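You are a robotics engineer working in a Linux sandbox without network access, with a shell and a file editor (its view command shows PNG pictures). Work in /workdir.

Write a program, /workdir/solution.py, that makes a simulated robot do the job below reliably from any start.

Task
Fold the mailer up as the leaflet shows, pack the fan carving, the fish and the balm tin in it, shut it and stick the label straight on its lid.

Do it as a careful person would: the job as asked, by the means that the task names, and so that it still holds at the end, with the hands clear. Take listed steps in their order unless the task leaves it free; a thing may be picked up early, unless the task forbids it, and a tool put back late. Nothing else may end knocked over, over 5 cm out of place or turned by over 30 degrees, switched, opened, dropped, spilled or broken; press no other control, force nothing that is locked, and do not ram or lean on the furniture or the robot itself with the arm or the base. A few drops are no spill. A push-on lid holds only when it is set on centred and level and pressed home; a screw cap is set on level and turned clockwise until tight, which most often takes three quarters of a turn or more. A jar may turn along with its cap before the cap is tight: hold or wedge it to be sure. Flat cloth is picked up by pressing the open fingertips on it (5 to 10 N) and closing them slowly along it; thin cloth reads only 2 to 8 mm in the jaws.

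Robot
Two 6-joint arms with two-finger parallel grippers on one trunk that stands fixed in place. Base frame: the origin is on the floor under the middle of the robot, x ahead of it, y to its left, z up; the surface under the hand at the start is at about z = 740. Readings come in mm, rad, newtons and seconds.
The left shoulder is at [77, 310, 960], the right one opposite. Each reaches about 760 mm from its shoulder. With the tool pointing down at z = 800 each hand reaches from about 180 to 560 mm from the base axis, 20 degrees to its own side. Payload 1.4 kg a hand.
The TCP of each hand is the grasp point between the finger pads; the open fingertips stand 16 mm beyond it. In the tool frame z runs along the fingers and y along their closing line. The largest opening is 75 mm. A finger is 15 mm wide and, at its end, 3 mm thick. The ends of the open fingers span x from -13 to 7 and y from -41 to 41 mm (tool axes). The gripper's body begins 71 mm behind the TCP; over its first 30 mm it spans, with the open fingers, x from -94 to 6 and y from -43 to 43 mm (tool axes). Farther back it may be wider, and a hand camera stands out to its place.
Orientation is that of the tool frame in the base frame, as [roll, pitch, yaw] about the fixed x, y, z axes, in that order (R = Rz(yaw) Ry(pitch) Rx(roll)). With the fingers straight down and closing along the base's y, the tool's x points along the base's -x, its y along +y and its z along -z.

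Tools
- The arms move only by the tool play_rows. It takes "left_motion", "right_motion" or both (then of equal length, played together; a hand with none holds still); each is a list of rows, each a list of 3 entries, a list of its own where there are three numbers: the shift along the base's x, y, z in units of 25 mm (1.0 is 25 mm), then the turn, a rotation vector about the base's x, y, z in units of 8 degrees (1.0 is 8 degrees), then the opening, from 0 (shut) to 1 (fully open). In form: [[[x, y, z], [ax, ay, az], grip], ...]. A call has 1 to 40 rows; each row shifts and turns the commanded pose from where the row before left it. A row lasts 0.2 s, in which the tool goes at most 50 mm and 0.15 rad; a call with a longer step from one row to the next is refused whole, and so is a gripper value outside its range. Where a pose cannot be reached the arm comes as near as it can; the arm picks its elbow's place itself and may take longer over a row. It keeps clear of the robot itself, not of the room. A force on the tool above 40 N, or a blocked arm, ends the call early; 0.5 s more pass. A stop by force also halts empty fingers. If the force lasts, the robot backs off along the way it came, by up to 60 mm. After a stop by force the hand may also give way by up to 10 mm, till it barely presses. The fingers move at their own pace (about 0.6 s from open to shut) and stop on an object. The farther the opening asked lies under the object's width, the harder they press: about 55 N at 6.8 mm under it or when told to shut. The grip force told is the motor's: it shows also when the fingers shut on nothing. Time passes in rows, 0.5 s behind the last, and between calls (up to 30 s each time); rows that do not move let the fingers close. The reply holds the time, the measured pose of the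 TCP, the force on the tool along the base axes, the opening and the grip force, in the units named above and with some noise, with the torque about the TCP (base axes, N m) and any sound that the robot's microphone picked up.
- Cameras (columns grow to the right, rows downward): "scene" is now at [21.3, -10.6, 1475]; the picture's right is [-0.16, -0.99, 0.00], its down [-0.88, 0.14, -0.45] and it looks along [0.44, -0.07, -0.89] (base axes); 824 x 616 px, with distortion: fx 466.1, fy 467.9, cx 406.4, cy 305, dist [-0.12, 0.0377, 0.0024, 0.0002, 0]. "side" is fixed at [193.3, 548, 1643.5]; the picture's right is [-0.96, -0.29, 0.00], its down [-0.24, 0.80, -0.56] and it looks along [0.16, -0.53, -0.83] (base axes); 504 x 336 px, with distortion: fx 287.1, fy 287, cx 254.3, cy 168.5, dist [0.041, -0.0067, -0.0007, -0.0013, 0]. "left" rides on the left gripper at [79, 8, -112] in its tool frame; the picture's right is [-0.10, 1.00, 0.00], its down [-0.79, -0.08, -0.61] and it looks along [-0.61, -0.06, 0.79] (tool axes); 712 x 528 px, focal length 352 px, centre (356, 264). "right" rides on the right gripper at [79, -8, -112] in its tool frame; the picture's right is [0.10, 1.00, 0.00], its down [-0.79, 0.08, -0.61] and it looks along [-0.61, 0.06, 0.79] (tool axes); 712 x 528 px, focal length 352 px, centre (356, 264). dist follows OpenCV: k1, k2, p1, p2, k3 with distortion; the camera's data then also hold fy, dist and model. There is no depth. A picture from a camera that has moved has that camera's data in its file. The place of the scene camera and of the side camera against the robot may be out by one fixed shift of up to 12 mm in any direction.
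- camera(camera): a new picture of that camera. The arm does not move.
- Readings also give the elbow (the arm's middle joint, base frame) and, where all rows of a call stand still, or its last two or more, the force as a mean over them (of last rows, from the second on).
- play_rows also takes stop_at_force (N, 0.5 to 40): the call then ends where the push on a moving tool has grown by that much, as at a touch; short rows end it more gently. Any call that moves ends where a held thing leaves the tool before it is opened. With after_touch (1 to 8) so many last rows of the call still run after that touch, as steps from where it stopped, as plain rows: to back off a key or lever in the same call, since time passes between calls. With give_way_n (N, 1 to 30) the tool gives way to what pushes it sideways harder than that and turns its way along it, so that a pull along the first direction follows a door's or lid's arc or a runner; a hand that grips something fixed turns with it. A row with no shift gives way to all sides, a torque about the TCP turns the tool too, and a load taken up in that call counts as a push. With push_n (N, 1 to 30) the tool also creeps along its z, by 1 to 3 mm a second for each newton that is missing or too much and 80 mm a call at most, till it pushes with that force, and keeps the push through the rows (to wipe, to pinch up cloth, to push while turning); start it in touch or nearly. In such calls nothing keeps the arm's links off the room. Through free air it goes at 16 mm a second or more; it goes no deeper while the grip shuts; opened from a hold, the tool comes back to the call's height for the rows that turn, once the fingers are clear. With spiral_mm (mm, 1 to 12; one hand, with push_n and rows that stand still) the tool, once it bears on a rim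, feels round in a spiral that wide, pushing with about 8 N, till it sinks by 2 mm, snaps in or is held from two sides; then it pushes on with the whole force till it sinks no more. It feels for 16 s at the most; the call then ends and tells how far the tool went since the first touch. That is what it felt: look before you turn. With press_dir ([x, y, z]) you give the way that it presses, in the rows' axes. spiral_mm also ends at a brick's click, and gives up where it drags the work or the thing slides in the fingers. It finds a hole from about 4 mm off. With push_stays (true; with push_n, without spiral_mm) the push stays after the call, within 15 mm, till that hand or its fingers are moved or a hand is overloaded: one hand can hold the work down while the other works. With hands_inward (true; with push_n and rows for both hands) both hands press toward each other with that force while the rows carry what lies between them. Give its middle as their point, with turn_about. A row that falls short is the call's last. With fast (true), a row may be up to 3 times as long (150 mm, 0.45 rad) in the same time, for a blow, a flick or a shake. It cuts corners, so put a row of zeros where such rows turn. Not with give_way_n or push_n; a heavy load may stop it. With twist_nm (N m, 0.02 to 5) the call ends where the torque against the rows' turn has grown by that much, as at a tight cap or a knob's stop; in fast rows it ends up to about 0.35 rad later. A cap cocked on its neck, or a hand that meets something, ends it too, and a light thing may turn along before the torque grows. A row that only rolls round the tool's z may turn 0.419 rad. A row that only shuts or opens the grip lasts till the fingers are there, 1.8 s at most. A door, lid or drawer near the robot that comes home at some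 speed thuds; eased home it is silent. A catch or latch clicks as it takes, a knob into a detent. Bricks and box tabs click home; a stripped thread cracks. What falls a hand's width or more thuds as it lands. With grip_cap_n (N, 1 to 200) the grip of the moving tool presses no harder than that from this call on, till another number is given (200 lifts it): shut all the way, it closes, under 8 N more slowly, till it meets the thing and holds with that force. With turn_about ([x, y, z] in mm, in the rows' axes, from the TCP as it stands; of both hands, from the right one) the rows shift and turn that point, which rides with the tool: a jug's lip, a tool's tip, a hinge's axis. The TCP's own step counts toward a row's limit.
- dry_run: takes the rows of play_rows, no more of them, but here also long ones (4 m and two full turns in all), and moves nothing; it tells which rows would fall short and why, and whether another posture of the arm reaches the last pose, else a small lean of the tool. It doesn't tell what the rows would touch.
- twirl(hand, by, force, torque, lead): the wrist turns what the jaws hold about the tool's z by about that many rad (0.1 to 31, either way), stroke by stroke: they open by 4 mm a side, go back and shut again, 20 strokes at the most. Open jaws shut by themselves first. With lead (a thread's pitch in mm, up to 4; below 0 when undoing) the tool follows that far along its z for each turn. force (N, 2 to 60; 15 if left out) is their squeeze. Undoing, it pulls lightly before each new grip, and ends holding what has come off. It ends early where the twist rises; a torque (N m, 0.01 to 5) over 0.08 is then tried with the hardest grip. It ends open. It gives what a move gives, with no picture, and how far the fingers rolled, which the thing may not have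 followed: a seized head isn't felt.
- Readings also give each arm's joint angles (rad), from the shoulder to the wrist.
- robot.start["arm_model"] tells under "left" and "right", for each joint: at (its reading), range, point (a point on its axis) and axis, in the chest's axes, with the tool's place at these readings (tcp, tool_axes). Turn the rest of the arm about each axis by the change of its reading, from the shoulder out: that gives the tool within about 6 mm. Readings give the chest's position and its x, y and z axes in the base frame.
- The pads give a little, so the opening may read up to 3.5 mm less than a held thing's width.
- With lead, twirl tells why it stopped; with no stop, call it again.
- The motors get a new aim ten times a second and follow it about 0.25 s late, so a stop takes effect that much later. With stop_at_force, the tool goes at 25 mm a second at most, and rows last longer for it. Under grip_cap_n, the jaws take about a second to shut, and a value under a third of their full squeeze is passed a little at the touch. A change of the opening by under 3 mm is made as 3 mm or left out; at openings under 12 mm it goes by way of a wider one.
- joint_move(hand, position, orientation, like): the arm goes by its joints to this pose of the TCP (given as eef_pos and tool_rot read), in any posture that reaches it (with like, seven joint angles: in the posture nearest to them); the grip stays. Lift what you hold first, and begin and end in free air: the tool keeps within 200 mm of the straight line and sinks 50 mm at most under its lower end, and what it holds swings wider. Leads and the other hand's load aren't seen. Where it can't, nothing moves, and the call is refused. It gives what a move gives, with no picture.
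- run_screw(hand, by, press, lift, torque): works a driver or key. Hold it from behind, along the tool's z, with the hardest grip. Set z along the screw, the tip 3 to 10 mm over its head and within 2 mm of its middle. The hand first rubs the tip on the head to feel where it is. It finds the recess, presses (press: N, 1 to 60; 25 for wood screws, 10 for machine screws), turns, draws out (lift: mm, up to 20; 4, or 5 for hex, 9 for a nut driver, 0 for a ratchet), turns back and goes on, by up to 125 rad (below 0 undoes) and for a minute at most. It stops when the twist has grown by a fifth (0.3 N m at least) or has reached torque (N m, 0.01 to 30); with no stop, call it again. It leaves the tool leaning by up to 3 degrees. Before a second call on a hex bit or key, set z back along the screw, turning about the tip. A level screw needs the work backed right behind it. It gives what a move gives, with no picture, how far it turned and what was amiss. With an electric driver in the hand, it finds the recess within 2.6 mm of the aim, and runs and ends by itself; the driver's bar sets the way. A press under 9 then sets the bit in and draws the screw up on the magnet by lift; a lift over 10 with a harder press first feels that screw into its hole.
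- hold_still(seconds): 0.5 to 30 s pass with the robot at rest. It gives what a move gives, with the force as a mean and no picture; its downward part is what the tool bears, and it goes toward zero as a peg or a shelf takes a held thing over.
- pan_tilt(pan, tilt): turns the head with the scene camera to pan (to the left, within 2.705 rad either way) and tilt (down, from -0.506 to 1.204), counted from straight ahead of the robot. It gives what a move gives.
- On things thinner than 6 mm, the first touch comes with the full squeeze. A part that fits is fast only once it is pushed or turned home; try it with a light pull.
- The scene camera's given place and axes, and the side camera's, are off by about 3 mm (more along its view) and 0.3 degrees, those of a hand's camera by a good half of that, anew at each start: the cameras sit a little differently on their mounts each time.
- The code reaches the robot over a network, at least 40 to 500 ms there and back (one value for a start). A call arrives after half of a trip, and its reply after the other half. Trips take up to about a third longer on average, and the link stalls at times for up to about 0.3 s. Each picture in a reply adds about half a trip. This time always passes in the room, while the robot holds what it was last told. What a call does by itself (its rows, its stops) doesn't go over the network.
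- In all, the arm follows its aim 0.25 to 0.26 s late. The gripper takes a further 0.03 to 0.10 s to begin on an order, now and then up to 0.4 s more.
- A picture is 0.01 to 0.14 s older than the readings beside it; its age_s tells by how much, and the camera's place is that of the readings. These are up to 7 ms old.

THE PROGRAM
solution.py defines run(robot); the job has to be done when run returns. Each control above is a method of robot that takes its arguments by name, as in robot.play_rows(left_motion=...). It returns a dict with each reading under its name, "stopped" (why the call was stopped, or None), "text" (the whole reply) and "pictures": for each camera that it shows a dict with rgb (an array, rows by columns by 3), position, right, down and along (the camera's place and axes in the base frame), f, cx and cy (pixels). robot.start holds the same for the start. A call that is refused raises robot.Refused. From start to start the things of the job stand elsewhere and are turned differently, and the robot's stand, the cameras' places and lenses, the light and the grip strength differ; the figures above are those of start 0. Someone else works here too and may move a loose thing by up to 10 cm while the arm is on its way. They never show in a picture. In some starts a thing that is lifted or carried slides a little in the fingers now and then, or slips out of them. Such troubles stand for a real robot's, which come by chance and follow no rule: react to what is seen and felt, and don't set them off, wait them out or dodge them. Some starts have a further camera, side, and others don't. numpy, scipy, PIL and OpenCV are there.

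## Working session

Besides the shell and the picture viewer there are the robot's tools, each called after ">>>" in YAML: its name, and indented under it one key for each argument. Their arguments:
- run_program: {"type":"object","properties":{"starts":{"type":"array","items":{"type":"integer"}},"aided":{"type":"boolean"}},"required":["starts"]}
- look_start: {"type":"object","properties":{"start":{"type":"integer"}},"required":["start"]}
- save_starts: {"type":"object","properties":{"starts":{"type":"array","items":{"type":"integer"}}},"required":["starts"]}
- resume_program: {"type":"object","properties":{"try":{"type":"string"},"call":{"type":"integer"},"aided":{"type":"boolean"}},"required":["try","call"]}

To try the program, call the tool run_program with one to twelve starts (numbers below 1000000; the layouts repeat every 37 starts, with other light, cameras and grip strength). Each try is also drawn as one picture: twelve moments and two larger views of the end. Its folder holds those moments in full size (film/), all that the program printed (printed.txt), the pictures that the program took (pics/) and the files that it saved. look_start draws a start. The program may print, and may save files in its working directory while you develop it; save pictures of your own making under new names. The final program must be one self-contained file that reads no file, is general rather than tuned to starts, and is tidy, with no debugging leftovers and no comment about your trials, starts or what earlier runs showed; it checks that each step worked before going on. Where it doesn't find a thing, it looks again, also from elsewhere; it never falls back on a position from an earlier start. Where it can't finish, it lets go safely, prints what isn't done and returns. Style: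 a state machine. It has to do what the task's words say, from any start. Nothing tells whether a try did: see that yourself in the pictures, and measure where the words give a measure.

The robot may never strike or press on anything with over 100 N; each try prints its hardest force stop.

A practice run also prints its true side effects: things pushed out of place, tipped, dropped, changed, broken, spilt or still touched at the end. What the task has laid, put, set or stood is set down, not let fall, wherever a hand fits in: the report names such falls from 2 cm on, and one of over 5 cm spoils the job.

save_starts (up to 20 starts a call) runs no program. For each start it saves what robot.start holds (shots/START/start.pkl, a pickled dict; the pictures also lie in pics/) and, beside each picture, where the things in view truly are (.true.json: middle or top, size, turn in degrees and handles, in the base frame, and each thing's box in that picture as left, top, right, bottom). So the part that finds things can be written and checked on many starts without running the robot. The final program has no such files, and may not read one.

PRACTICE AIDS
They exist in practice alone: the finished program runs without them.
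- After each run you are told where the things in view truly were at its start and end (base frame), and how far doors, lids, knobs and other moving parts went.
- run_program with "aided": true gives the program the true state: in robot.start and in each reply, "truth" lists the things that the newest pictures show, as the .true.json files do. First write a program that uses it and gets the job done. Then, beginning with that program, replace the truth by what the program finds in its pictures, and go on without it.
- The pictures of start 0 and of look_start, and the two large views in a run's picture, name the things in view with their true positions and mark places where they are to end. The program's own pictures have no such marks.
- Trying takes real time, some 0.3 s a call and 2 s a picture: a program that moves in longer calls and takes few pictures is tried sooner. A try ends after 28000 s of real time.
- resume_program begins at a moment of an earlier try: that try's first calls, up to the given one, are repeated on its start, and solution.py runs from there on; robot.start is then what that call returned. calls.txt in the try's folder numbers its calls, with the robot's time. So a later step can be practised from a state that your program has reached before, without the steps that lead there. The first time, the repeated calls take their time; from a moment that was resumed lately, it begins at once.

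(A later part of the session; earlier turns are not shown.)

```bash
cd /workdir && ls && wc -l src/* dev/* && cat mk.py o.sh && cat src/a_geom.py src/b_arm.py
```

```text
dev
m.py
mk.py
o.sh
old
pics
runs
shots
solution.py
src
start0
tool_sheet.py
   99 src/a_geom.py
  225 src/b_arm.py
  139 src/c_flat.py
   38 src/d_box.py
  113 src/f_moves.py
   70 src/h_job.py
   54 dev/bot1.py
  105 dev/bot2.py
   20 dev/cam.py
  126 dev/debug.py
   26 dev/e1.py
   22 dev/e2.py
   28 dev/e3.py
   59 dev/flat.py
   40 dev/kin.py
   39 dev/lib0.py
   15 dev/reach.py
   14 dev/replay.py
   17 dev/tipforce.py
   25 dev/x1.py
   30 dev/x2.py
   22 dev/x3.py
   24 dev/x4.py
   25 dev/x5.py
   15 dev/x6.py
 1390 total
#!/usr/bin/env python3
# mk.py experiment [run call]
import sys,glob
s=''.join(open(f).read() for f in sorted(glob.glob('/workdir/src/*.py')))+open('/workdir/dev/debug.py').read()
if len(sys.argv)>2:
    f=glob.glob(f'/workdir/runs/{int(sys.argv[2]):03d}_*/state_{sys.argv[3]}.pkl')[0];print(f)
    s+=f"RESUME_N={sys.argv[3]};RESUME={open(f,'rb').read()!r}\n"
    import json;n=int(f.split('start')[1].split('/')[0])%37
    tj=json.load(open(glob.glob(f'/workdir/shots/{n}/pics/*scene.true.json')[0]));tj=tj if isinstance(tj,list) else tj['things']
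    s+=f"THINGS={ {t['name']:t for t in tj if not t['name'].startswith('mailer')}!r}\n"
else: s+='RESUME_N=0;RESUME=None;THINGS={}\n'
s+=open(f'/workdir/dev/{sys.argv[1]}.py').read()
compile(s,'s','exec');open('/workdir/solution.py','w').write(s)
#!/bin/bash
# o.sh [n last pictures]
d=$(ls -d /workdir/runs/* | tail -1); echo $d; date +%T; cat $d/out.txt
python3 /workdir/m.py -w ${2:-480} -r 200,130,680,490 $(ls $d/c[0-9]*.png | tail -${1:-6})
"""Fold a roll-end mailer, pack three goods in it, shut it and label it.

Lengths are in mm, angles in degrees, forces in newtons. Heights count from the table top.
The mailer's frame has its origin in the middle of its floor, u toward the lid, v to the left.
"""
import cv2
import numpy as np
from scipy.optimize import least_squares
from scipy.spatial.transform import Rotation
from scipy.special import erf

TABLE = 740.0
CARD = 2.8


class Failed(Exception):
    """A step did not have its effect."""


# ---------------------------------------------------------------- geometry

def turn(vector):
    """Rotation matrix of a rotation vector in degrees."""
    return cv2.Rodrigues(np.radians(np.asarray(vector, float)))[0]


def turn_of(matrix):
    """Rotation vector in degrees of a rotation matrix."""
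    return np.degrees(Rotation.from_matrix(matrix).as_rotvec())


def sin(angle):
    return np.sin(np.radians(angle))


def cos(angle):
    return np.cos(np.radians(angle))


def unit(vectors):
    return vectors / (np.linalg.norm(vectors, axis=-1, keepdims=True) + 1e-12)


class Frame:
    """A place and a turn on the table."""

    def __init__(self, x=0.0, y=0.0, yaw=0.0):
        self.x, self.y, self.yaw = x, y, yaw
        self.origin = np.array([x, y, TABLE])
        self.axes = turn([0, 0, yaw])

    def world(self, points):
        return np.asarray(points, float) @ self.axes.T + self.origin

    def local(self, points):
        return (np.asarray(points, float) - self.origin) @ self.axes

    def moved(self, du, dv, dyaw):
        return Frame(*self.world([du, dv, 0])[:2], self.yaw + dyaw)


class View:
    """A picture with its camera."""

    def __init__(self, picture):
        self.rgb = picture['rgb']
        self.place = np.array(picture['position'], float)
        left, _, right = np.linalg.svd(np.c_[picture['right'], picture['down'], picture['along']])
        self.axes = left @ right
        self.lens = np.array([[picture['f'], 0, picture['cx']],
                              [0, picture.get('fy', picture['f']), picture['cy']], [0, 0, 1.0]])
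        self.dist = np.array(picture.get('dist', np.zeros(5)), float)
        self.shade = np.log(self.rgb[..., :2].astype(np.float32).mean(2) + 8)

    def project(self, points):
        seen = (np.asarray(points, float) - self.place) @ self.axes
        depth = np.maximum(seen[..., 2], 1e-3)
        x, y = seen[..., 0] / depth, seen[..., 1] / depth
        k1, k2, p1, p2, k3 = self.dist
        r = np.minimum(x * x + y * y, 4)
        radial = 1 + r * (k1 + r * (k2 + r * k3))
        bent = np.stack([x * radial + 2 * p1 * x * y + p2 * (r + 2 * x * x),
                         y * radial + p1 * (r + 2 * y * y) + 2 * p2 * x * y], -1)
        return bent * self.lens[[0, 1], [0, 1]] + self.lens[:2, 2]

    def read(self, image, points):
        """Values of a float image at points in space; NaN outside the picture."""
        pixels = np.clip(self.project(points), -1e4, 1e4).astype(np.float32)
        flat = pixels.reshape(len(pixels), -1, 2)
        values = cv2.remap(image, flat[..., 0], flat[..., 1], cv2.INTER_LINEAR,
                           borderValue=(np.nan,) * 4)
        return values.reshape(pixels.shape[:-1] + image.shape[2:])

    def plan(self, image, frame, half, cell, height):
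        """The image laid on a level square round a frame: rows run along u, columns along v."""
        steps = np.arange(-half, half + cell / 2, cell)
        grid = np.stack(np.meshgrid(steps, steps, [height], indexing='ij'), -1)[:, :, 0]
        return self.read(image, frame.world(grid))


# ---------------------------------------------------------------- arms

DOWN = np.diag([-1.0, 1, -1])
FLANGE = np.array([[0, 0, 1.0], [0, 1, 0], [-1, 0, 0]])
WRIST_TO_TCP = np.array([166.3, 0, -44])
FINGERTIP = np.array([-2, 0, 16.0])
FINGERTIP_HALF_WIDTH = 7.5
LOWEST = np.array([-147, -88, -88, -88, -88, -118.0])
HIGHEST = np.array([147, 118, 85, 88, 88, 118.0])
STRETCHED = -55
FRICTION_LAG = np.array([0.12, 0.3, 0.3, 0.55, 0.6, 0.65])
STIFFNESS = np.radians([350, 350, 400, 30, 22, 20]) * 1000
WIDEST = 75.0
INNER, MIDDLE, OUTER = 1, 0, -1


class Chain:
    """Kinematics of one arm, with the joint offsets and the base shift that its readings lack."""

    def __init__(self, side):
        self.base = np.array([60, 300.0 * side, 960])
        self.offsets, self.shift, self.tip = np.zeros(6), np.zeros(3), FINGERTIP.copy()

    def links(self, joints):
        """Joint places, joint axes, TCP and tool axes as the robot reckons them."""
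        place, axes, places, spins = self.base, np.eye(3), [], []
        reaches = (0, 0, 0), (20, 0, 0), (0, 0, 264), (245, 0, 60), (74, 0, 0), (0, 0, 0)
        for reach, axis, angle in zip(reaches, (2, 1, 1, 1, 2, 0), joints):
            place = place + axes @ reach
            places.append(place)
            spins.append(axes[:, axis])
            axes = axes @ turn(np.eye(3)[axis] * angle)
        return np.array(places), np.array(spins), place + axes @ WRIST_TO_TCP, axes @ FLANGE

    def solve(self, tcp, axes):
        """Joint angles for a TCP pose as the robot reckons it."""
        last = axes @ FLANGE.T
        wrist = tcp - last @ WRIST_TO_TCP - self.base
        swing = np.arctan2(wrist[1], wrist[0])
        m = turn([0, 0, -np.degrees(swing)]) @ last
        dip = (np.arctan2(-m[2, 0], m[0, 0]) + 2) % (2 * np.pi) - 2
        out, up = np.hypot(*wrist[:2]) - 20 - 74 * np.cos(dip), wrist[2] + 74 * np.sin(dip)
        upper, fore = 264, np.hypot(245, 60)
        bend = np.arccos(np.clip((out**2 + up**2 - upper**2 - fore**2) / (2 * upper * fore), -1, 1))
        shoulder = np.arctan2(out, up) - np.arctan2(fore * np.sin(bend), upper + fore * np.cos(bend))
        elbow = bend - np.arctan2(245, 60)
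        return np.degrees([swing, shoulder, elbow, dip - shoulder - elbow,
                           np.arcsin(np.clip(m[1, 0], -1, 1)), np.arctan2(-m[1, 2], m[1, 1])])

    def true_tcp(self, joints):
        tcp, axes = self.links(joints + self.offsets)[2:]
        return tcp + self.shift, axes

    def joints_for(self, tip, axes):
        return self.solve(tip - axes @ self.tip - self.shift, axes) - self.offsets

    def give(self, joints, force):
        """How far the soft joints yield when the fingertips push with a force."""
        places, spins, tcp, axes = self.links(joints)
        return np.cross(spins, tcp + axes @ self.tip - places) @ force / STIFFNESS


def room(joints):
    """Degrees left to the nearest joint limit or to the stretched elbow."""
    return min((joints - LOWEST).min(), (HIGHEST - joints).min(), joints[2] + 70)


class Hand:
    """One arm, moved by stances. A stance is given in a frame, alike for both hands:

    u, w, z  the working point; w counts toward the hand's own side
    finger   which point that is: the INNER or OUTER finger's tip, or the MIDDLE between them
    heading  turn from +u toward the other hand's side
    roll     lean of the fingers toward the inner finger
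    pitch    lean of the fingers toward the heading
    gap      opening
    push     force (u, w, z) that the working point is to exert
    """

    KEYS = 'u', 'w', 'z', 'finger', 'heading', 'roll', 'pitch', 'gap', 'push'
    PLAIN = dict(finger=MIDDLE, heading=0, roll=0, pitch=0, gap=0, push=np.zeros(3))

    def __init__(self, robot, name, reply):
        self.robot, self.name = robot, name
        self.side = 1 if name == 'left' else -1
        self.mirror = np.array([1, self.side, 1])
        self.chain = Chain(self.side)
        self.frame, self.stance, self.parked, self.other = Frame(), None, False, None
        self.take(reply)
        self.rest_here()
        self.asked_gap = min(self.gap, WIDEST)

    def take(self, reply):
        """Note the readings of a reply."""
        self.reply = reply
        self.tcp = np.array(reply[self.name + '_eef_pos'], float)
        self.axes = Rotation.from_euler('xyz', reply[self.name + '_tool_rot']).as_matrix()
        self.joints = self.chain.solve(self.tcp, self.axes)
        self.gap = reply[self.name + '_finger_gap']
        self.force = np.array(reply[self.name + '_wrist_force'], float)

    def rest_here(self):
        self.command, self.wanted, self.lead = (self.tcp, self.axes), self.joints, np.zeros(6)

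    def to_finger(self, axes, finger, gap):
        """From the middle of the fingertips to the working point, at the height of its lower corner."""
        return axes[:, 1] * -self.side * finger * gap / 2 - [0, 0, FINGERTIP_HALF_WIDTH * abs(axes[2, 0])]

    def joints_at(self, frame, stance):
        """Joints for a stance; the tool leans away from it where a joint would meet its limit."""
        axes = (frame.axes @ turn([0, 0, -self.side * stance['heading']])
                @ turn([-self.side * stance['roll'], 0, 0]) @ turn([0, -stance['pitch'], 0]) @ DOWN)
        point = frame.world(self.mirror * [stance['u'], stance['w'], stance['z']])
        low, high = LOWEST + 3 - np.minimum(self.chain.offsets, 0), HIGHEST - 3 - np.maximum(self.chain.offsets, 0)
        for _ in range(80):
            joints = self.chain.joints_for(point - self.to_finger(axes, stance['finger'], stance['gap']), axes)
            excess = (joints - np.clip(joints, low, high))[3:]
            excess[0] += np.clip(0.2 * (STRETCHED - joints[2]), 0, 2)
            if np.abs(excess).max() < 0.05:
                break
            axes = turn(-0.7 * excess @ self.chain.links(joints)[1][3:]) @ axes
        return joints

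    def step(self, frame, stance):
        return self.joints_at(frame, stance), stance['gap'], frame.axes @ (self.mirror * stance['push'])

    def where(self):
        """Where the working point has got to, as (u, w, z)."""
        tcp, axes = self.chain.true_tcp(self.joints)
        point = tcp + axes @ self.chain.tip + self.to_finger(axes, self.stance['finger'], self.gap)
        return self.frame.local(point) * self.mirror

    def miss(self):
        return self.where() - [self.stance[key] for key in 'uwz']

    def rows(self, steps):
        """Rows for (joints, gap, force) steps, leading the joints by their friction and their give."""
        for joints, self.asked_gap, force in steps:
            self.lead = np.clip(self.lead + 8 * (joints - self.wanted), -FRICTION_LAG, FRICTION_LAG)
            self.wanted, self.parked = joints, False
            led = np.clip(joints + self.lead + self.chain.give(joints, force), LOWEST + 0.5, HIGHEST - 0.5)
            old, self.command = self.command, self.chain.links(led)[2:]
            shift, spin = self.command[0] - old[0], turn_of(self.command[1] @ old[1].T)
            parts = int(max(np.linalg.norm(shift) / 49, np.linalg.norm(spin) / 8.4)) + 1
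            grip = float(np.clip(self.asked_gap / WIDEST, 0, 1))
            yield from [[list(shift / parts / 25), list(spin / parts / 8), grip]] * parts

    def play(self, steps, other_steps=(), **options):
        """Run steps, with as many of the other hand if given."""
        hands = self, self.other
        before = [(hand.command, hand.wanted, hand.lead, hand.asked_gap) for hand in hands]
        for first in range(0, len(steps), 30):
            motion = {hand.name + '_motion': list(hand.rows(own[first:first + 30]))
                      for hand, own in zip(hands, (steps, other_steps)) if own}
            trial = self.robot.dry_run(**motion)['text']
            if 'short by' in trial:
                for hand, state in zip(hands, before):
                    hand.command, hand.wanted, hand.lead, hand.asked_gap = state
                raise Failed('a move is out of reach: ' + trial)
            reply = self.robot.play_rows(**motion, **options)
            before = [(hand.command, hand.wanted, hand.lead, hand.asked_gap) for hand in hands]
            for hand in hands:
                hand.take(reply)
                if reply['stopped']:
                    hand.rest_here()
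            if reply['stopped']:
                raise Failed(reply['stopped'])

    def sweep(self, changes, speed=25, settle=0, **options):
        """Go straight from stance to stance, each given by what changes; speed in mm a row."""
        steps, old = [], self.stance
        for change in changes:
            new = {**old, **change}
            way = np.linalg.norm([new[key] - old[key] for key in 'uwz'])
            swing = np.linalg.norm([new[key] - old[key] for key in ('heading', 'roll', 'pitch')])
            jaws = abs(new['gap'] * new['finger'] - old['gap'] * old['finger'])
            count = int(np.ceil(max(way / change.get('speed', speed), swing / 7, jaws / 12, 1)))
            for share in np.arange(1, count + 1) / count:
                stance = {key: np.multiply(old[key], 1 - share) + np.multiply(new[key], share)
                          for key in self.KEYS}
                steps.append(self.step(self.frame, stance))
            old = new
        self.play(steps + steps[-1:] * settle, **options)
        self.stance = {key: old[key] for key in self.KEYS}

    def go(self, speed=25, settle=0, **change):
        self.sweep([change], speed, settle)

    def fly(self, frame, **stance):
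        """Go by the joints, through free air, to a stance in a frame."""
        stance = {**self.PLAIN, **stance}
        start, way = self.wanted, self.joints_at(frame, stance) - self.wanted
        count = int(np.abs(way * [1.6, 1.6, 1.6, 1, 1, 1]).max() / 7) + 1
        shares = np.r_[np.arange(1, count), count - 0.3, count] / count
        self.play([(start + way * share, stance['gap'], np.zeros(3)) for share in shares])
        self.frame, self.stance = frame, stance

    def carry(self, frame, both=False, speed=12):
        """Keep the stance, or those of both hands, while its frame moves to another place."""
        old, new = [np.array([each.x, each.y, each.yaw]) for each in (self.frame, frame)]
        count = int(np.linalg.norm((new - old) * [1, 1, 3]) / speed) + 1
        frames = [Frame(*(old + (new - old) * share)) for share in np.arange(1, count + 1) / count]
        hands = (self, self.other)[:1 + both]
        self.play(*[[hand.step(each, hand.stance) for each in frames] for hand in hands])
        for hand in hands:
            hand.frame = frame

    def park(self):
        if not self.parked:
            self.fly(Frame(), u=300, w=450, z=180, heading=-20, gap=self.asked_gap)
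            self.parked = True

    def look(self):
        """A picture of the hand's camera, placed where it truly is."""
        view = View(self.robot.camera(camera=self.name)['pictures'][self.name])
        view.mount = self.axes.T @ (view.place - self.tcp), self.axes.T @ view.axes
        view.joints = self.joints
        self.place_view(view)
        return view

    def place_view(self, view):
        tcp, axes = self.chain.true_tcp(view.joints)
        view.place, view.axes = tcp + axes @ view.mount[0], axes @ view.mount[1]
```

```bash
cd /workdir && cat src/d_box.py src/f_moves.py src/h_job.py
```

```text
# ---------------------------------------------------------------- the mailer with its folds

def make_panels():
    """Each panel's parent, the way from its hinge to its free edge, the hinge's distance, its outline."""
    def both(half):
        return half + [(u, -v) for u, v in half[::-1]]

    panels = {
        'floor': (None, (1, 0), 0, both([(-61.5, 98.2), (61.5, 98.2)])),
        'front': ('floor', (-1, 0), 61.5, both([(-61.5, 95), (-134.5, 95)])),
        'back': ('floor', (1, 0), 61.5, both([(61.5, 95), (134.6, 95)])),
        'lid': ('back', (1, 0), 134.6, both([(134.6, 87.3), (254.4, 87.3)])),
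        'tuck': ('lid', (1, 0), 254.4, both([(254.4, 83), (302, 83), (316, 77), (322, 63)]))}
    ear = [(64.5, 95), (64.5, 152.5), (116, 152.5), (129.5, 129.5), (132, 95)]
    wing = [(137, 87.3), (140.3, 103), (149, 118), (165, 135), (187.5, 150.8), (225, 150.8), (247.3, 87.3)]
    for hand, side in ('left ', 1), ('right ', -1):
        for name, parent, outline in (
                ('front ear', 'front', [(-u, v) for u, v in ear]), ('back ear', 'back', ear), ('wing', 'lid', wing),
                ('outer', 'floor', [(-63, 98.2), (-63, 171.3), (63, 171.3), (63, 98.2)]),
                ('top', hand + 'outer', [(-59, 171.3), (-59, 178.2), (59, 178.2), (59, 171.3)]),
                ('inner', hand + 'top', [(-59, 178.2), (-56.5, 250), (56.5, 250), (59, 178.2)])):
            panels[hand + name] = parent, (0, side), outline[0][1], [(u, v * side) for u, v in outline]
    return panels


PANELS = make_panels()


def fold(frame, angles):
    """Each panel's axes and origin when the mailer lies at a frame, folded by these angles."""
    poses = {None: (frame.axes, frame.origin + [0, 0, CARD / 2])}
    for name, (parent, (du, dv), distance, _) in PANELS.items():
        axes, origin = poses[parent]
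        hinge, bent = np.array([du, dv, 0]) * distance, axes @ turn(np.array([dv, -du, 0]) * angles.get(name, 0))
        poses[name] = bent, origin + (axes - bent) @ hinge
    return poses


# ---------------------------------------------------------------- folding moves

HALF_DEPTH = 61.5
WALL = 73.0
EAR_HINGE, EAR = 95.0, 57.5
SIDE_HINGE, SIDE_EDGE, ROLL_HINGE = 98.2, 250.0, 175.0
NO_PUSH = (0, 0, 0)


def press_down(hand, force=22, height=CARD):
    """Set the fingertips on what lies under them and leave them pressing."""
    hand.sweep([dict(z=height + 9), dict(z=height - 1, speed=4), dict(push=(0, 0, 3 - force))])


def feel_table(hand):
    """Lower the working point on the table, and give the height at which it touches."""
    hand.sweep([dict(z=7), dict(z=-1, speed=3), dict(push=(0, 0, -5))])
    return hand.where()[2]


def on_arc(key, hinge, angle, radius, height=CARD / 2, force=0.0, **rest):
    """The stance on a flap that is folded up by an angle, pushing toward its hinge."""
    out = np.sign(hinge) * cos(angle)
    push = -force * np.array([out * (key == 'u'), out * (key == 'w'), sin(angle)])
    return {key: hinge + radius * out, 'z': height + radius * sin(angle), 'push': push, **rest}


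def lift_by_edge(hand, key, hinge, length, angle, force=15):
    """Raise a flat flap by the friction of a fingertip against its edge, and let it spring back."""
    out = np.sign(hinge)
    hand.go(**{key: hinge + out * (length + 6)}, z=14, push=NO_PUSH)
    table = feel_table(hand)
    show(hand, 'table %.1f' % table)
    sideways = np.array([key == 'u', key == 'w', 0]) * -out * force
    hand.sweep([{key: hinge + out * (length + 6 * (1 - share)), 'z': table, 'push': sideways * share - [0, 0, down]}
                for share, down in ((0.2, 4), (0.4, 5), (0.6, 6), (0.8, 7), (1, 8), (1, 8), (1, 4))]
               + [on_arc(key, hinge, a, length, table + 1.5 * (a > 0), force)
                  for a in np.r_[0, 2, 5, np.linspace(10, angle, 9)]])
    show(hand, 'lifted')
    hand.sweep([on_arc(key, hinge, angle - 6, length + 12, table)], speed=8)
    show(hand, 'released')
    return table


def start_side(hand, box):
    """Bend a side's inner wall up so far that a finger gets under it."""
    hand.fly(box, u=0, w=250, z=90, roll=4, gap=70, finger=OUTER)
    lift_by_edge(hand, 'w', ROLL_HINGE, SIDE_EDGE - ROLL_HINGE, 85)


def crease_back_ear(hand, box):
    """Fold a back ear over on the flat back wall, so far that it springs back to upright."""
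    hand.fly(box, u=88, w=160, z=70, roll=4, gap=60, finger=OUTER)
    table = lift_by_edge(hand, 'w', EAR_HINGE, EAR, 68)
    hand.sweep([dict(w=160, z=50, roll=15, gap=30), dict(w=158, z=table + 4, roll=22),
                dict(w=140, z=table + 6, speed=8), dict(w=128, z=16, speed=8), dict(w=112, z=28, speed=8),
                dict(w=95, z=38, speed=8)])
    show(hand, 'ear90')
    hand.sweep([on_arc('w', EAR_HINGE, a, 41, roll=25, gap=20) for a in (115, 140, 154, 162)], speed=10)
    show(hand, 'ear165')
    hand.sweep([on_arc('w', EAR_HINGE, a, 44) for a in (130, 100, 75)] + [dict(z=90, w=130, roll=10)], speed=16)


def on_back_ear(wall, pitch, up=36, out=20, hover=0):
    """The stance on a back ear, so far up its wall and out from it, with the wall at an angle."""
    height = CARD / 2 + up * sin(wall) + out * cos(wall) - FINGERTIP_HALF_WIDTH * abs(sin(pitch))
    return dict(u=HALF_DEPTH + up * cos(wall) - out * sin(wall), z=height + hover, pitch=pitch)


def grip_back_ear(hand, box, wall, pitch):
    hand.fly(box, w=EAR_HINGE + 2, gap=40, **on_back_ear(wall, pitch, out=90))
    hand.sweep([dict(speed=16, **on_back_ear(wall, pitch)), dict(w=EAR_HINGE)])
    hand.go(gap=0)
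    show(hand, 'ear gripped')


def turn_back_wall(hand, start, end):
    """Turn the back wall by its gripped ear, with its foot a little above the table."""
    lean = hand.stance['pitch'] - start
    hand.sweep([on_back_ear(a, a + lean, hover=5) for a in np.linspace(start, end, 9)])
    show(hand, 'wall turned')


def leave_back_ear(hand, wall):
    hand.go(gap=35)
    hand.go(**on_back_ear(wall, hand.stance['pitch'], out=90, hover=10))


def crease_front_wall(hand, box):
    hand.fly(box, u=-125, w=25, z=90, heading=90, roll=-4, pitch=25, gap=70, finger=INNER)
    table = lift_by_edge(hand, 'u', -HALF_DEPTH, WALL, 62)
    hand.sweep([dict(u=-140, z=55, w=50), dict(u=-140, z=table + 5, w=70, roll=-8, pitch=33),
                dict(u=-120, z=table + 9, speed=8), dict(u=-104, z=22, speed=8, roll=-15, gap=50),
                dict(u=-83, z=38, speed=8, gap=30), dict(u=-61, z=50, speed=8, gap=20)])
    show(hand, 'front90')
    hand.sweep([on_arc('u', -HALF_DEPTH, a, 54) for a in (115, 140, 154, 163)], speed=10)
    show(hand, 'front165')
    hand.sweep([on_arc('u', -HALF_DEPTH, a, 58) for a in (130, 100, 75)] + [dict(z=100, roll=0)], speed=16)


def crease_front_ear(hand, box):
    """Swing a front ear round like a door, so far that it springs back to square."""
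    def door(angle, radius=42, z=25):
        return dict(u=-HALF_DEPTH + radius * sin(angle), w=EAR_HINGE + radius * cos(angle), z=z,
                    heading=np.clip(angle - 90, -40, 70))
    hand.fly(box, **door(-28, 48, 100))
    hand.sweep([door(-28, 48, 40)] + [door(a, z=z) for a, z in ((0, 40), (30, 35), (60, 25), (90, 20))], speed=12)
    show(hand, 'door90')
    hand.sweep([door(a, z=18) for a in (115, 135, 150, 160)], speed=12)
    show(hand, 'door160')
    hand.sweep([door(a) for a in (135, 105, 70)] + [dict(z=100)], speed=16)

# ---------------------------------------------------------------- the job

SURVEY = [dict(u=10, w=60, z=130, heading=20, pitch=-10), dict(u=20, w=110, z=110, heading=85),
          dict(u=10, w=70, z=70, heading=100, roll=-20), dict(u=30, w=120, z=80, heading=65, pitch=20),
          dict(u=20, w=110, z=90, heading=40, roll=25), dict(u=10, w=90, z=80, roll=35),
          dict(u=30, w=50, z=70, pitch=15), dict(u=10, w=0, z=70, heading=-30, roll=-10, pitch=-15)]


class Job:
    """The states of the job. Each does one step, checks it, and names the state that follows."""

    def __init__(self, robot):
        self.robot = robot
        self.left, self.right = self.hands = [Hand(robot, name, robot.start) for name in ('left', 'right')]
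        self.left.other, self.right.other = self.right, self.left
        self.box = None
        self.scene_pose = None

    def scene(self):
        view = View(self.robot.camera(camera='scene')['pictures']['scene'])
        if self.scene_pose:
            view.place, view.axes = self.scene_pose
        return view

    def park(self):
        for hand in self.hands:
            hand.park()

    def find_blank(self):
        """Find the blank, and take the scene camera's sight of it as the measure of all places."""
        self.park()
        for pan, tilt in (-0.1, 1.08), (-0.4, 1.0), (0.3, 1.0):
            self.robot.pan_tilt(pan=pan, tilt=tilt)
            view = self.scene()
            self.box = search_blank(view, Frame(350, 400 * pan), 240, 60, cell=3.0)
            place = view.place
            if len(settle_view(view, self.box, (8, 4, 3), [30, 30, 8, 0.3, 0.3, 5])[0]) > 110:
                self.scene_pose = view.place, view.axes
                return
        raise Failed('the blank is not in sight')

    def locate_blank(self):
        view = self.scene()
        rough = search_blank(view, self.box, 130, 40, cell=3.0)
        if len(settle_view(view, rough, (8, 4, 3), [30, 30, 0, 0, 0, 5])[0]) < 80:
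            raise Failed('the blank is not in sight')
        place, axes = self.scene_pose
        back = axes @ view.axes.T
        self.box = Frame(*(place + back @ (rough.origin - view.place))[:2], rough.yaw + turn_of(back)[2])

    def survey(self, hand):
        """Learn an arm's errors from its camera's pictures of the blank."""
        sightings, before = [], self.box
        square = Frame(np.clip(self.box.x, 310, 380), self.box.y)
        for stance in SURVEY:
            hand.fly(square, **stance)
            view = hand.look()
            hide_shut_fingers(view, hand.side)
            carry_view(view, search_blank(view, self.box, 60, 12, blur=2), self.box)
            if len(settle_view(view, self.box, (15, 8, 4, 3), [30, 30, 30, 8, 8, 8])[0]) > 40:
                sightings.append((view, view.place, view.axes))
                misses = fit_arm(hand, sightings)
        hand.fly(square, u=0, w=100, z=160)
        hand.park()
        self.locate_blank()
        note('survey', len(sightings), misses, hand.chain.offsets, hand.chain.shift, self.box.origin - before.origin)
        if len(sightings) < 5 or np.sort(misses)[4] > 5 or np.linalg.norm(self.box.origin - before.origin) > 2:
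            raise Failed(f'the {hand.name} arm is not calibrated')
```

```bash
cd /workdir && cat dev/debug.py dev/x4.py dev/x6.py
```

```text
# ======== development harness
import pickle, os, time, traceback, glob
np.set_printoptions(precision=1, suppress=True, linewidth=220)
_out=open('out.txt','w')
def note(*a): print(*[round(x,1) if isinstance(x,(float,np.floating)) else x for x in a],file=_out,flush=True)
SHORT={'front wall':'F','back wall':'B','lid':'L','outer wall':'o','wall top':'t','inner wall':'i','front ear':'fe','back ear':'be','lid wing':'w'}
def short(n):
    n=n[7:]
    for s in('left ','right '):
        if n.startswith(s): return s[0].upper()+SHORT.get(n[len(s):],n[len(s):])
    return SHORT.get(n,n)
class Spy:
    def __init__(s,r,n=0): s._r=r; s.n=n; s.start=r.start; s.Refused=r.Refused; s.T={}; s.now={}; s.clock=0; s.see(r.start); s.log=[]
    def see(s,rep):
        s.now={t['name']:t for t in rep.get('truth') or []}; s.T.update(s.now); s.clock=rep.get('clock',s.clock)
    def __getattr__(s,k):
        f=getattr(s._r,k)
        def g(**kw):
            s.n+=1; rep=f(**kw); s.see(rep)
            if rep.get('stopped'): note('  STOP',s.n,rep['stopped'])
            snd={x:rep[x] for x in rep if 'sound' in x or 'heard' in x}
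            if snd: note('  SOUND',s.n,snd)
            elif any(w in rep['text'] for w in ('click','thud','crack')): note('  TEXT',s.n,[l for l in rep['text'].split('\n') if any(w in l for w in ('click','thud','crack'))])
            if k=='camera':
                c=kw['camera'];p=rep['pictures'][c];cv2.imwrite(f'c{s.n:03d}_{c}.png',p['rgb'][:,:,::-1]);rep=dict(rep,cam=dict({x:v for x,v in p.items() if x!='rgb'},name=c))
            if k!='dry_run': s.log.append((s.n,k,{x:v for x,v in rep.items() if x!='pictures'}))
            return rep
        return g
def angles(T): return ' '.join(f"{short(n)}={t['now']:.0f}" for n,t in T.items() if 'now' in t and abs(t['now'])>0.5)
def show(hand,tag=''):
    m=SPY.T.get('mailer',{})
    note(SPY.n,tag,hand.name[0],'t%.0f'%SPY.clock,'at',hand.where(),'miss',hand.miss(),'F',hand.force,'gap',hand.gap,'|',m.get('centre'),m.get('yaw'),m.get('tilt'),angles(SPY.now))
def snap(c='scene'):
    SPY.camera(camera=c); note(SPY.n,'pic',c,angles(SPY.now))
PIV={'mailer':(0,0),'mailer right outer wall':(0,-98.3),'mailer left outer wall':(0,98.3),'mailer back wall':(61.5,0),'mailer front wall':(-61.5,0)}
def raw_true():
    T=SPY.now
    A=np.array([complex(*v) for n,v in PIV.items() if n in T]);B=np.array([complex(*T[n].get('pivot',T[n]['centre'])[:2]) for n in PIV if n in T])
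    r=((B-B.mean())*np.conj(A-A.mean())).sum()+3000*np.exp(1j*np.radians(T['mailer']['yaw']+90));r/=abs(r);c=B.mean()-r*A.mean()
    return Frame(c.real,c.imag,np.degrees(np.angle(r)))
def true_box(job):
    t=raw_true();a,b=[Frame(*f) for f in job.dbg]
    return Frame(*b.world(a.local(t.origin))[:2],t.yaw-a.yaw+b.yaw)
def save(job,tag):
    for o in (job,*job.hands): o.robot=None
    d=dict(job.__dict__);H=[{k:v for k,v in dict(h.__dict__,chain=h.chain.__dict__).items() if k!='other'} for h in job.hands]
    for k in('left','right','hands'):d.pop(k)
    enc=lambda d:{k:(('Frame',v.x,v.y,v.yaw) if isinstance(v,Frame) else v) for k,v in d.items()}
    pickle.dump((enc(d),[enc(h) for h in H]),open(f'state_{SPY.n}.pkl','wb'));note('== saved',SPY.n,tag,'t%.0f'%SPY.clock)
    for o in (job,*job.hands): o.robot=SPY
def load(job,blob):
    d,H=pickle.loads(blob)
    dec=lambda d:{k:(Frame(*v[1:]) if isinstance(v,tuple) and v and isinstance(v[0],str) and v[0]=='Frame' else v) for k,v in d.items()}
    job.__dict__.update(dec(d))
    for h,x in zip(job.hands,H): h.chain.__dict__.update(x.pop('chain'));h.__dict__.update(dec(x))
    for o in (job,*job.hands): o.robot=SPY
from scipy.spatial import cKDTree
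def _hexa(a,b,n):
    (x0,x1,y0,y1,z0),(X0,X1,Y0,Y1,z1)=a,b
    g=np.stack(np.meshgrid(*[np.linspace(0,1,k) for k in n],indexing='ij'),-1).reshape(-1,3);g=g[((g==0)|(g==1)).any(1)];i,j,k=g.T
    return np.c_[(x0+(x1-x0)*i)*(1-k)+(X0+(X1-X0)*i)*k,(y0+(y1-y0)*j)*(1-k)+(Y0+(Y1-Y0)*j)*k,z0+(z1-z0)*k]
_FING=_hexa((-9.5,5.5,0,3,16),(-90,5.5,0,22,-58),(12,2,16));_FING=np.r_[_FING,_hexa((-90,5.5,0,22,-58),(-90,5.5,0,22,-71),(10,3,2))]
_BODY=np.r_[_hexa((-94,6,-43,43,-71),(-94,6,-43,43,-88),(10,9,2)),[(-44+33*cos(a),33*sin(a),z) for a in range(0,360,30) for z in range(-90,-170,-15)]]
_BALL=unit(np.random.default_rng(0).normal(size=(60,3)))
def cloud(h,joints,gap):
    tcp,ax=h.chain.true_tcp(joints);f=_FING+[0,gap/2,0]
    cam=np.r_[_BALL[:30]*16+[79,8*h.side,-112],np.linspace([0,0,-112],[79,8*h.side,-112],8)]
    P=h.chain.links(joints+h.chain.offsets)[0]+h.chain.shift
    parts=dict(finger=np.r_[f,f*[1,-1,1]]@ax.T+tcp,body=_BODY@ax.T+tcp,cam=cam@ax.T+tcp,wrist=np.r_[_BALL*45+P[4],_BALL*42+P[3],_BALL*35+P[3]*.75+P[2]*.25])
    return np.concatenate(list(parts.values())),np.repeat(list(parts),[len(v) for v in parts.values()])
WORLD={}
def box_dist(P,fr,lo,hi):
    q=fr.local(P);d=np.maximum(lo-q,q-hi);return np.where(d.max(1)>0,np.linalg.norm(np.maximum(d,0),axis=1),d.max(1))
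LONG={'front wall':'front','back wall':'back','outer wall':'outer','wall top':'top','inner wall':'inner','lid wing':'wing','tuck flap':'tuck','lid flap':'tuck'}
def true_angles(T=None):
    A={}
    for n,t in (T or SPY.T).items():
        if 'now' in t:
            n=n[7:]
            for a,b in LONG.items(): n=n.replace(a,b)
            A[n]=t['now']
    return A
def _fill(o):
    o=np.array(o,np.float32);g=np.stack(np.meshgrid(*[np.linspace(a,b,int((b-a)/5)+2) for a,b in zip(o.min(0),o.max(0))]),-1).reshape(-1,2)
    g=np.r_[g[[cv2.pointPolygonTest(o,tuple(map(float,p)),True)>-0.1 for p in g]],o];return np.c_[g,g[:,0]*0]
_PAN={n:_fill(p[3]) for n,p in PANELS.items() if n!='floor'}
def card_cloud():
    ps=fold(true_box(JOB),true_angles());return np.concatenate([p@ps[n][0].T+ps[n][1] for n,p in _PAN.items()]),np.repeat(list(_PAN),[len(p) for p in _PAN.values()])
_play=Hand.play
def play(h,steps,other=(),**o):
    Q,qn=cloud(h.other,h.other.joints,h.other.gap);tree=cKDTree(Q);best={}
    if WORLD and 'mailer' in SPY.now: C,cn=card_cloud();ct=cKDTree(C)
    else: ct=None
    for k,(j,g,_) in enumerate(steps):
        P,pn=cloud(h,j,g);d,i=tree.query(P,distance_upper_bound=40);m=d.argmin()
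        c={'hand':(d[m],k,pn[m],qn[min(i[m],len(qn)-1)])}
        for n,b in WORLD.items(): d=box_dist(P,*b);c[n]=(d.min(),k,pn[d.argmin()])
        d=np.where(pn!='finger',P[:,2]-TABLE,99);c['table']=(d.min(),k,pn[d.argmin()])
        if ct: far=np.linalg.norm(P-P[np.r_[0,len(_FING)]].mean(0),axis=1)>np.hypot(62,g/2);d,i=ct.query(P[far],distance_upper_bound=20);m=d.argmin();c['card']=(d[m]+7,k,pn[far][m],cn[min(i[m],len(cn)-1)])
        for n,v in c.items(): best[n]=min(best.get(n,v),v)
    for n,v in best.items():
        if v[0]<12 and not(other and n=='hand'): note('  NEAR',SPY.n+2,h.name,n,'%.0f'%v[0],'step %d/%d'%(v[1],len(steps)),*v[2:])
    _play(h,steps,other,**o)
Hand.play=play
def set_world(job):
    a,b=[Frame(*f) for f in job.dbg];T=job.__dict__.setdefault('things',THINGS)
    fr=lambda n:Frame(*b.world(a.local(T[n]['centre']))[:2],T[n]['yaw']+90)
    if 'label' in T: WORLD['feeder']=fr('label'),np.array([-20,-59,0]),np.array([100,59,75]);WORLD['label']=fr('label'),np.array([-45,-30,72]),np.array([45,30,76])
    if 'fish' in T: WORLD['tray']=fr('fish'),np.array([-125,-65,0]),np.array([125,65,9])
def run(robot):
    global SPY,JOB
    SPY=Spy(robot,RESUME_N)
    if 'left_eef_pos' not in SPY.start: SPY.start=SPY.hold_still(seconds=0.5)
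    JOB=job=Job(SPY)
    if RESUME: load(job,RESUME);set_world(job)
    else: job.things=dict(SPY.T)
    try: experiment(job)
    except Exception: note(traceback.format_exc()[-900:]);snap()
    pickle.dump(SPY.log,open('log.pkl','wb'))
def err(job,b):
    t=true_box(job);note('   box err',b.local(t.origin)[:2],t.yaw-b.yaw)
def level(hand):
    hand.sweep([dict(z=12),dict(z=2,speed=3),dict(push=(0,0,-4))]);show(hand,'touch')
    hand.chain.tip[2]+=hand.where()[2]-CARD+0.7
def ang(n): return next((t['now'] for k,t in SPY.now.items() if 'now' in t and short(k)==n),np.nan)
def drag(job,box,goal):
    L,R=job.hands
    for H in job.hands:
        H.fly(box,u=0,w=135,z=45,gap=30)
        if not hasattr(H,'lev'): level(H);H.lev=1
        else: H.sweep([dict(z=12),dict(z=3,speed=3)])
        p=[0,135*H.side,0];d=unit(goal.world(p)-box.world(p))@goal.axes*H.mirror
        H.go(z=CARD,push=(0,0,-7));show(H,'down')
        H.stance['push']=d*5-[0,0,7]
    L.carry(goal,True);show(L);show(R);err(job,goal)
    for H in job.hands:
        u,w,z=H.where();H.sweep([dict(u=u,w=w,push=(0,0,-2)),dict(z=10,push=NO_PUSH),dict(z=60)])
    err(job,goal)
def experiment(job):
    L,R=job.hands;box=job.box
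    drag(job,true_box(job),Frame(300,box.y+10,-20))
    drag(job,true_box(job),Frame(305,box.y,0));b=true_box(job)
    for H,W in ((L,R),(R,L)):
        H.fly(b,u=45,w=48,z=90,heading=85,pitch=30,gap=74)
        press_down(H,24);show(H,'hold')
        start_side(W,true_box(job));err(job,b)
        crease_back_ear(W,true_box(job));show(W,'ear done');snap();err(job,b)
        H.sweep([dict(push=NO_PUSH),dict(z=90),dict(w=120)]);b=true_box(job)
    save(job,'ears')
def experiment(job):
    L,R=job.hands;b=true_box(job)
    L.go(w=200,z=130)
    grip_back_ear(R,b,0,-5);turn_back_wall(R,0,48)
    grip_back_ear(L,b,48,8);leave_back_ear(R,48);R.go(w=200,z=150,pitch=10)
    turn_back_wall(L,48,95);snap();turn_back_wall(L,95,42)
    g=Frame(360,b.y+15,0);L.carry(g);show(L,'moved');err(job,g)
    L.go(**on_back_ear(42,2))
    leave_back_ear(L,42);err(job,g);show(L,'free')
    save(job,'moved');b=true_box(job)
    L.fly(b,u=38,w=10,z=110,heading=88,pitch=38,gap=30);press_down(L,26);show(L,'hold')
    crease_front_wall(R,true_box(job));show(R,'front done');snap();err(job,b)
    save(job,'front')
    L.sweep([dict(push=NO_PUSH),dict(z=15),dict(w=45,u=25,pitch=30)]);press_down(L,16);show(L,'hold')
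    crease_front_ear(R,true_box(job));show(R,'ear done');snap();err(job,b)
```

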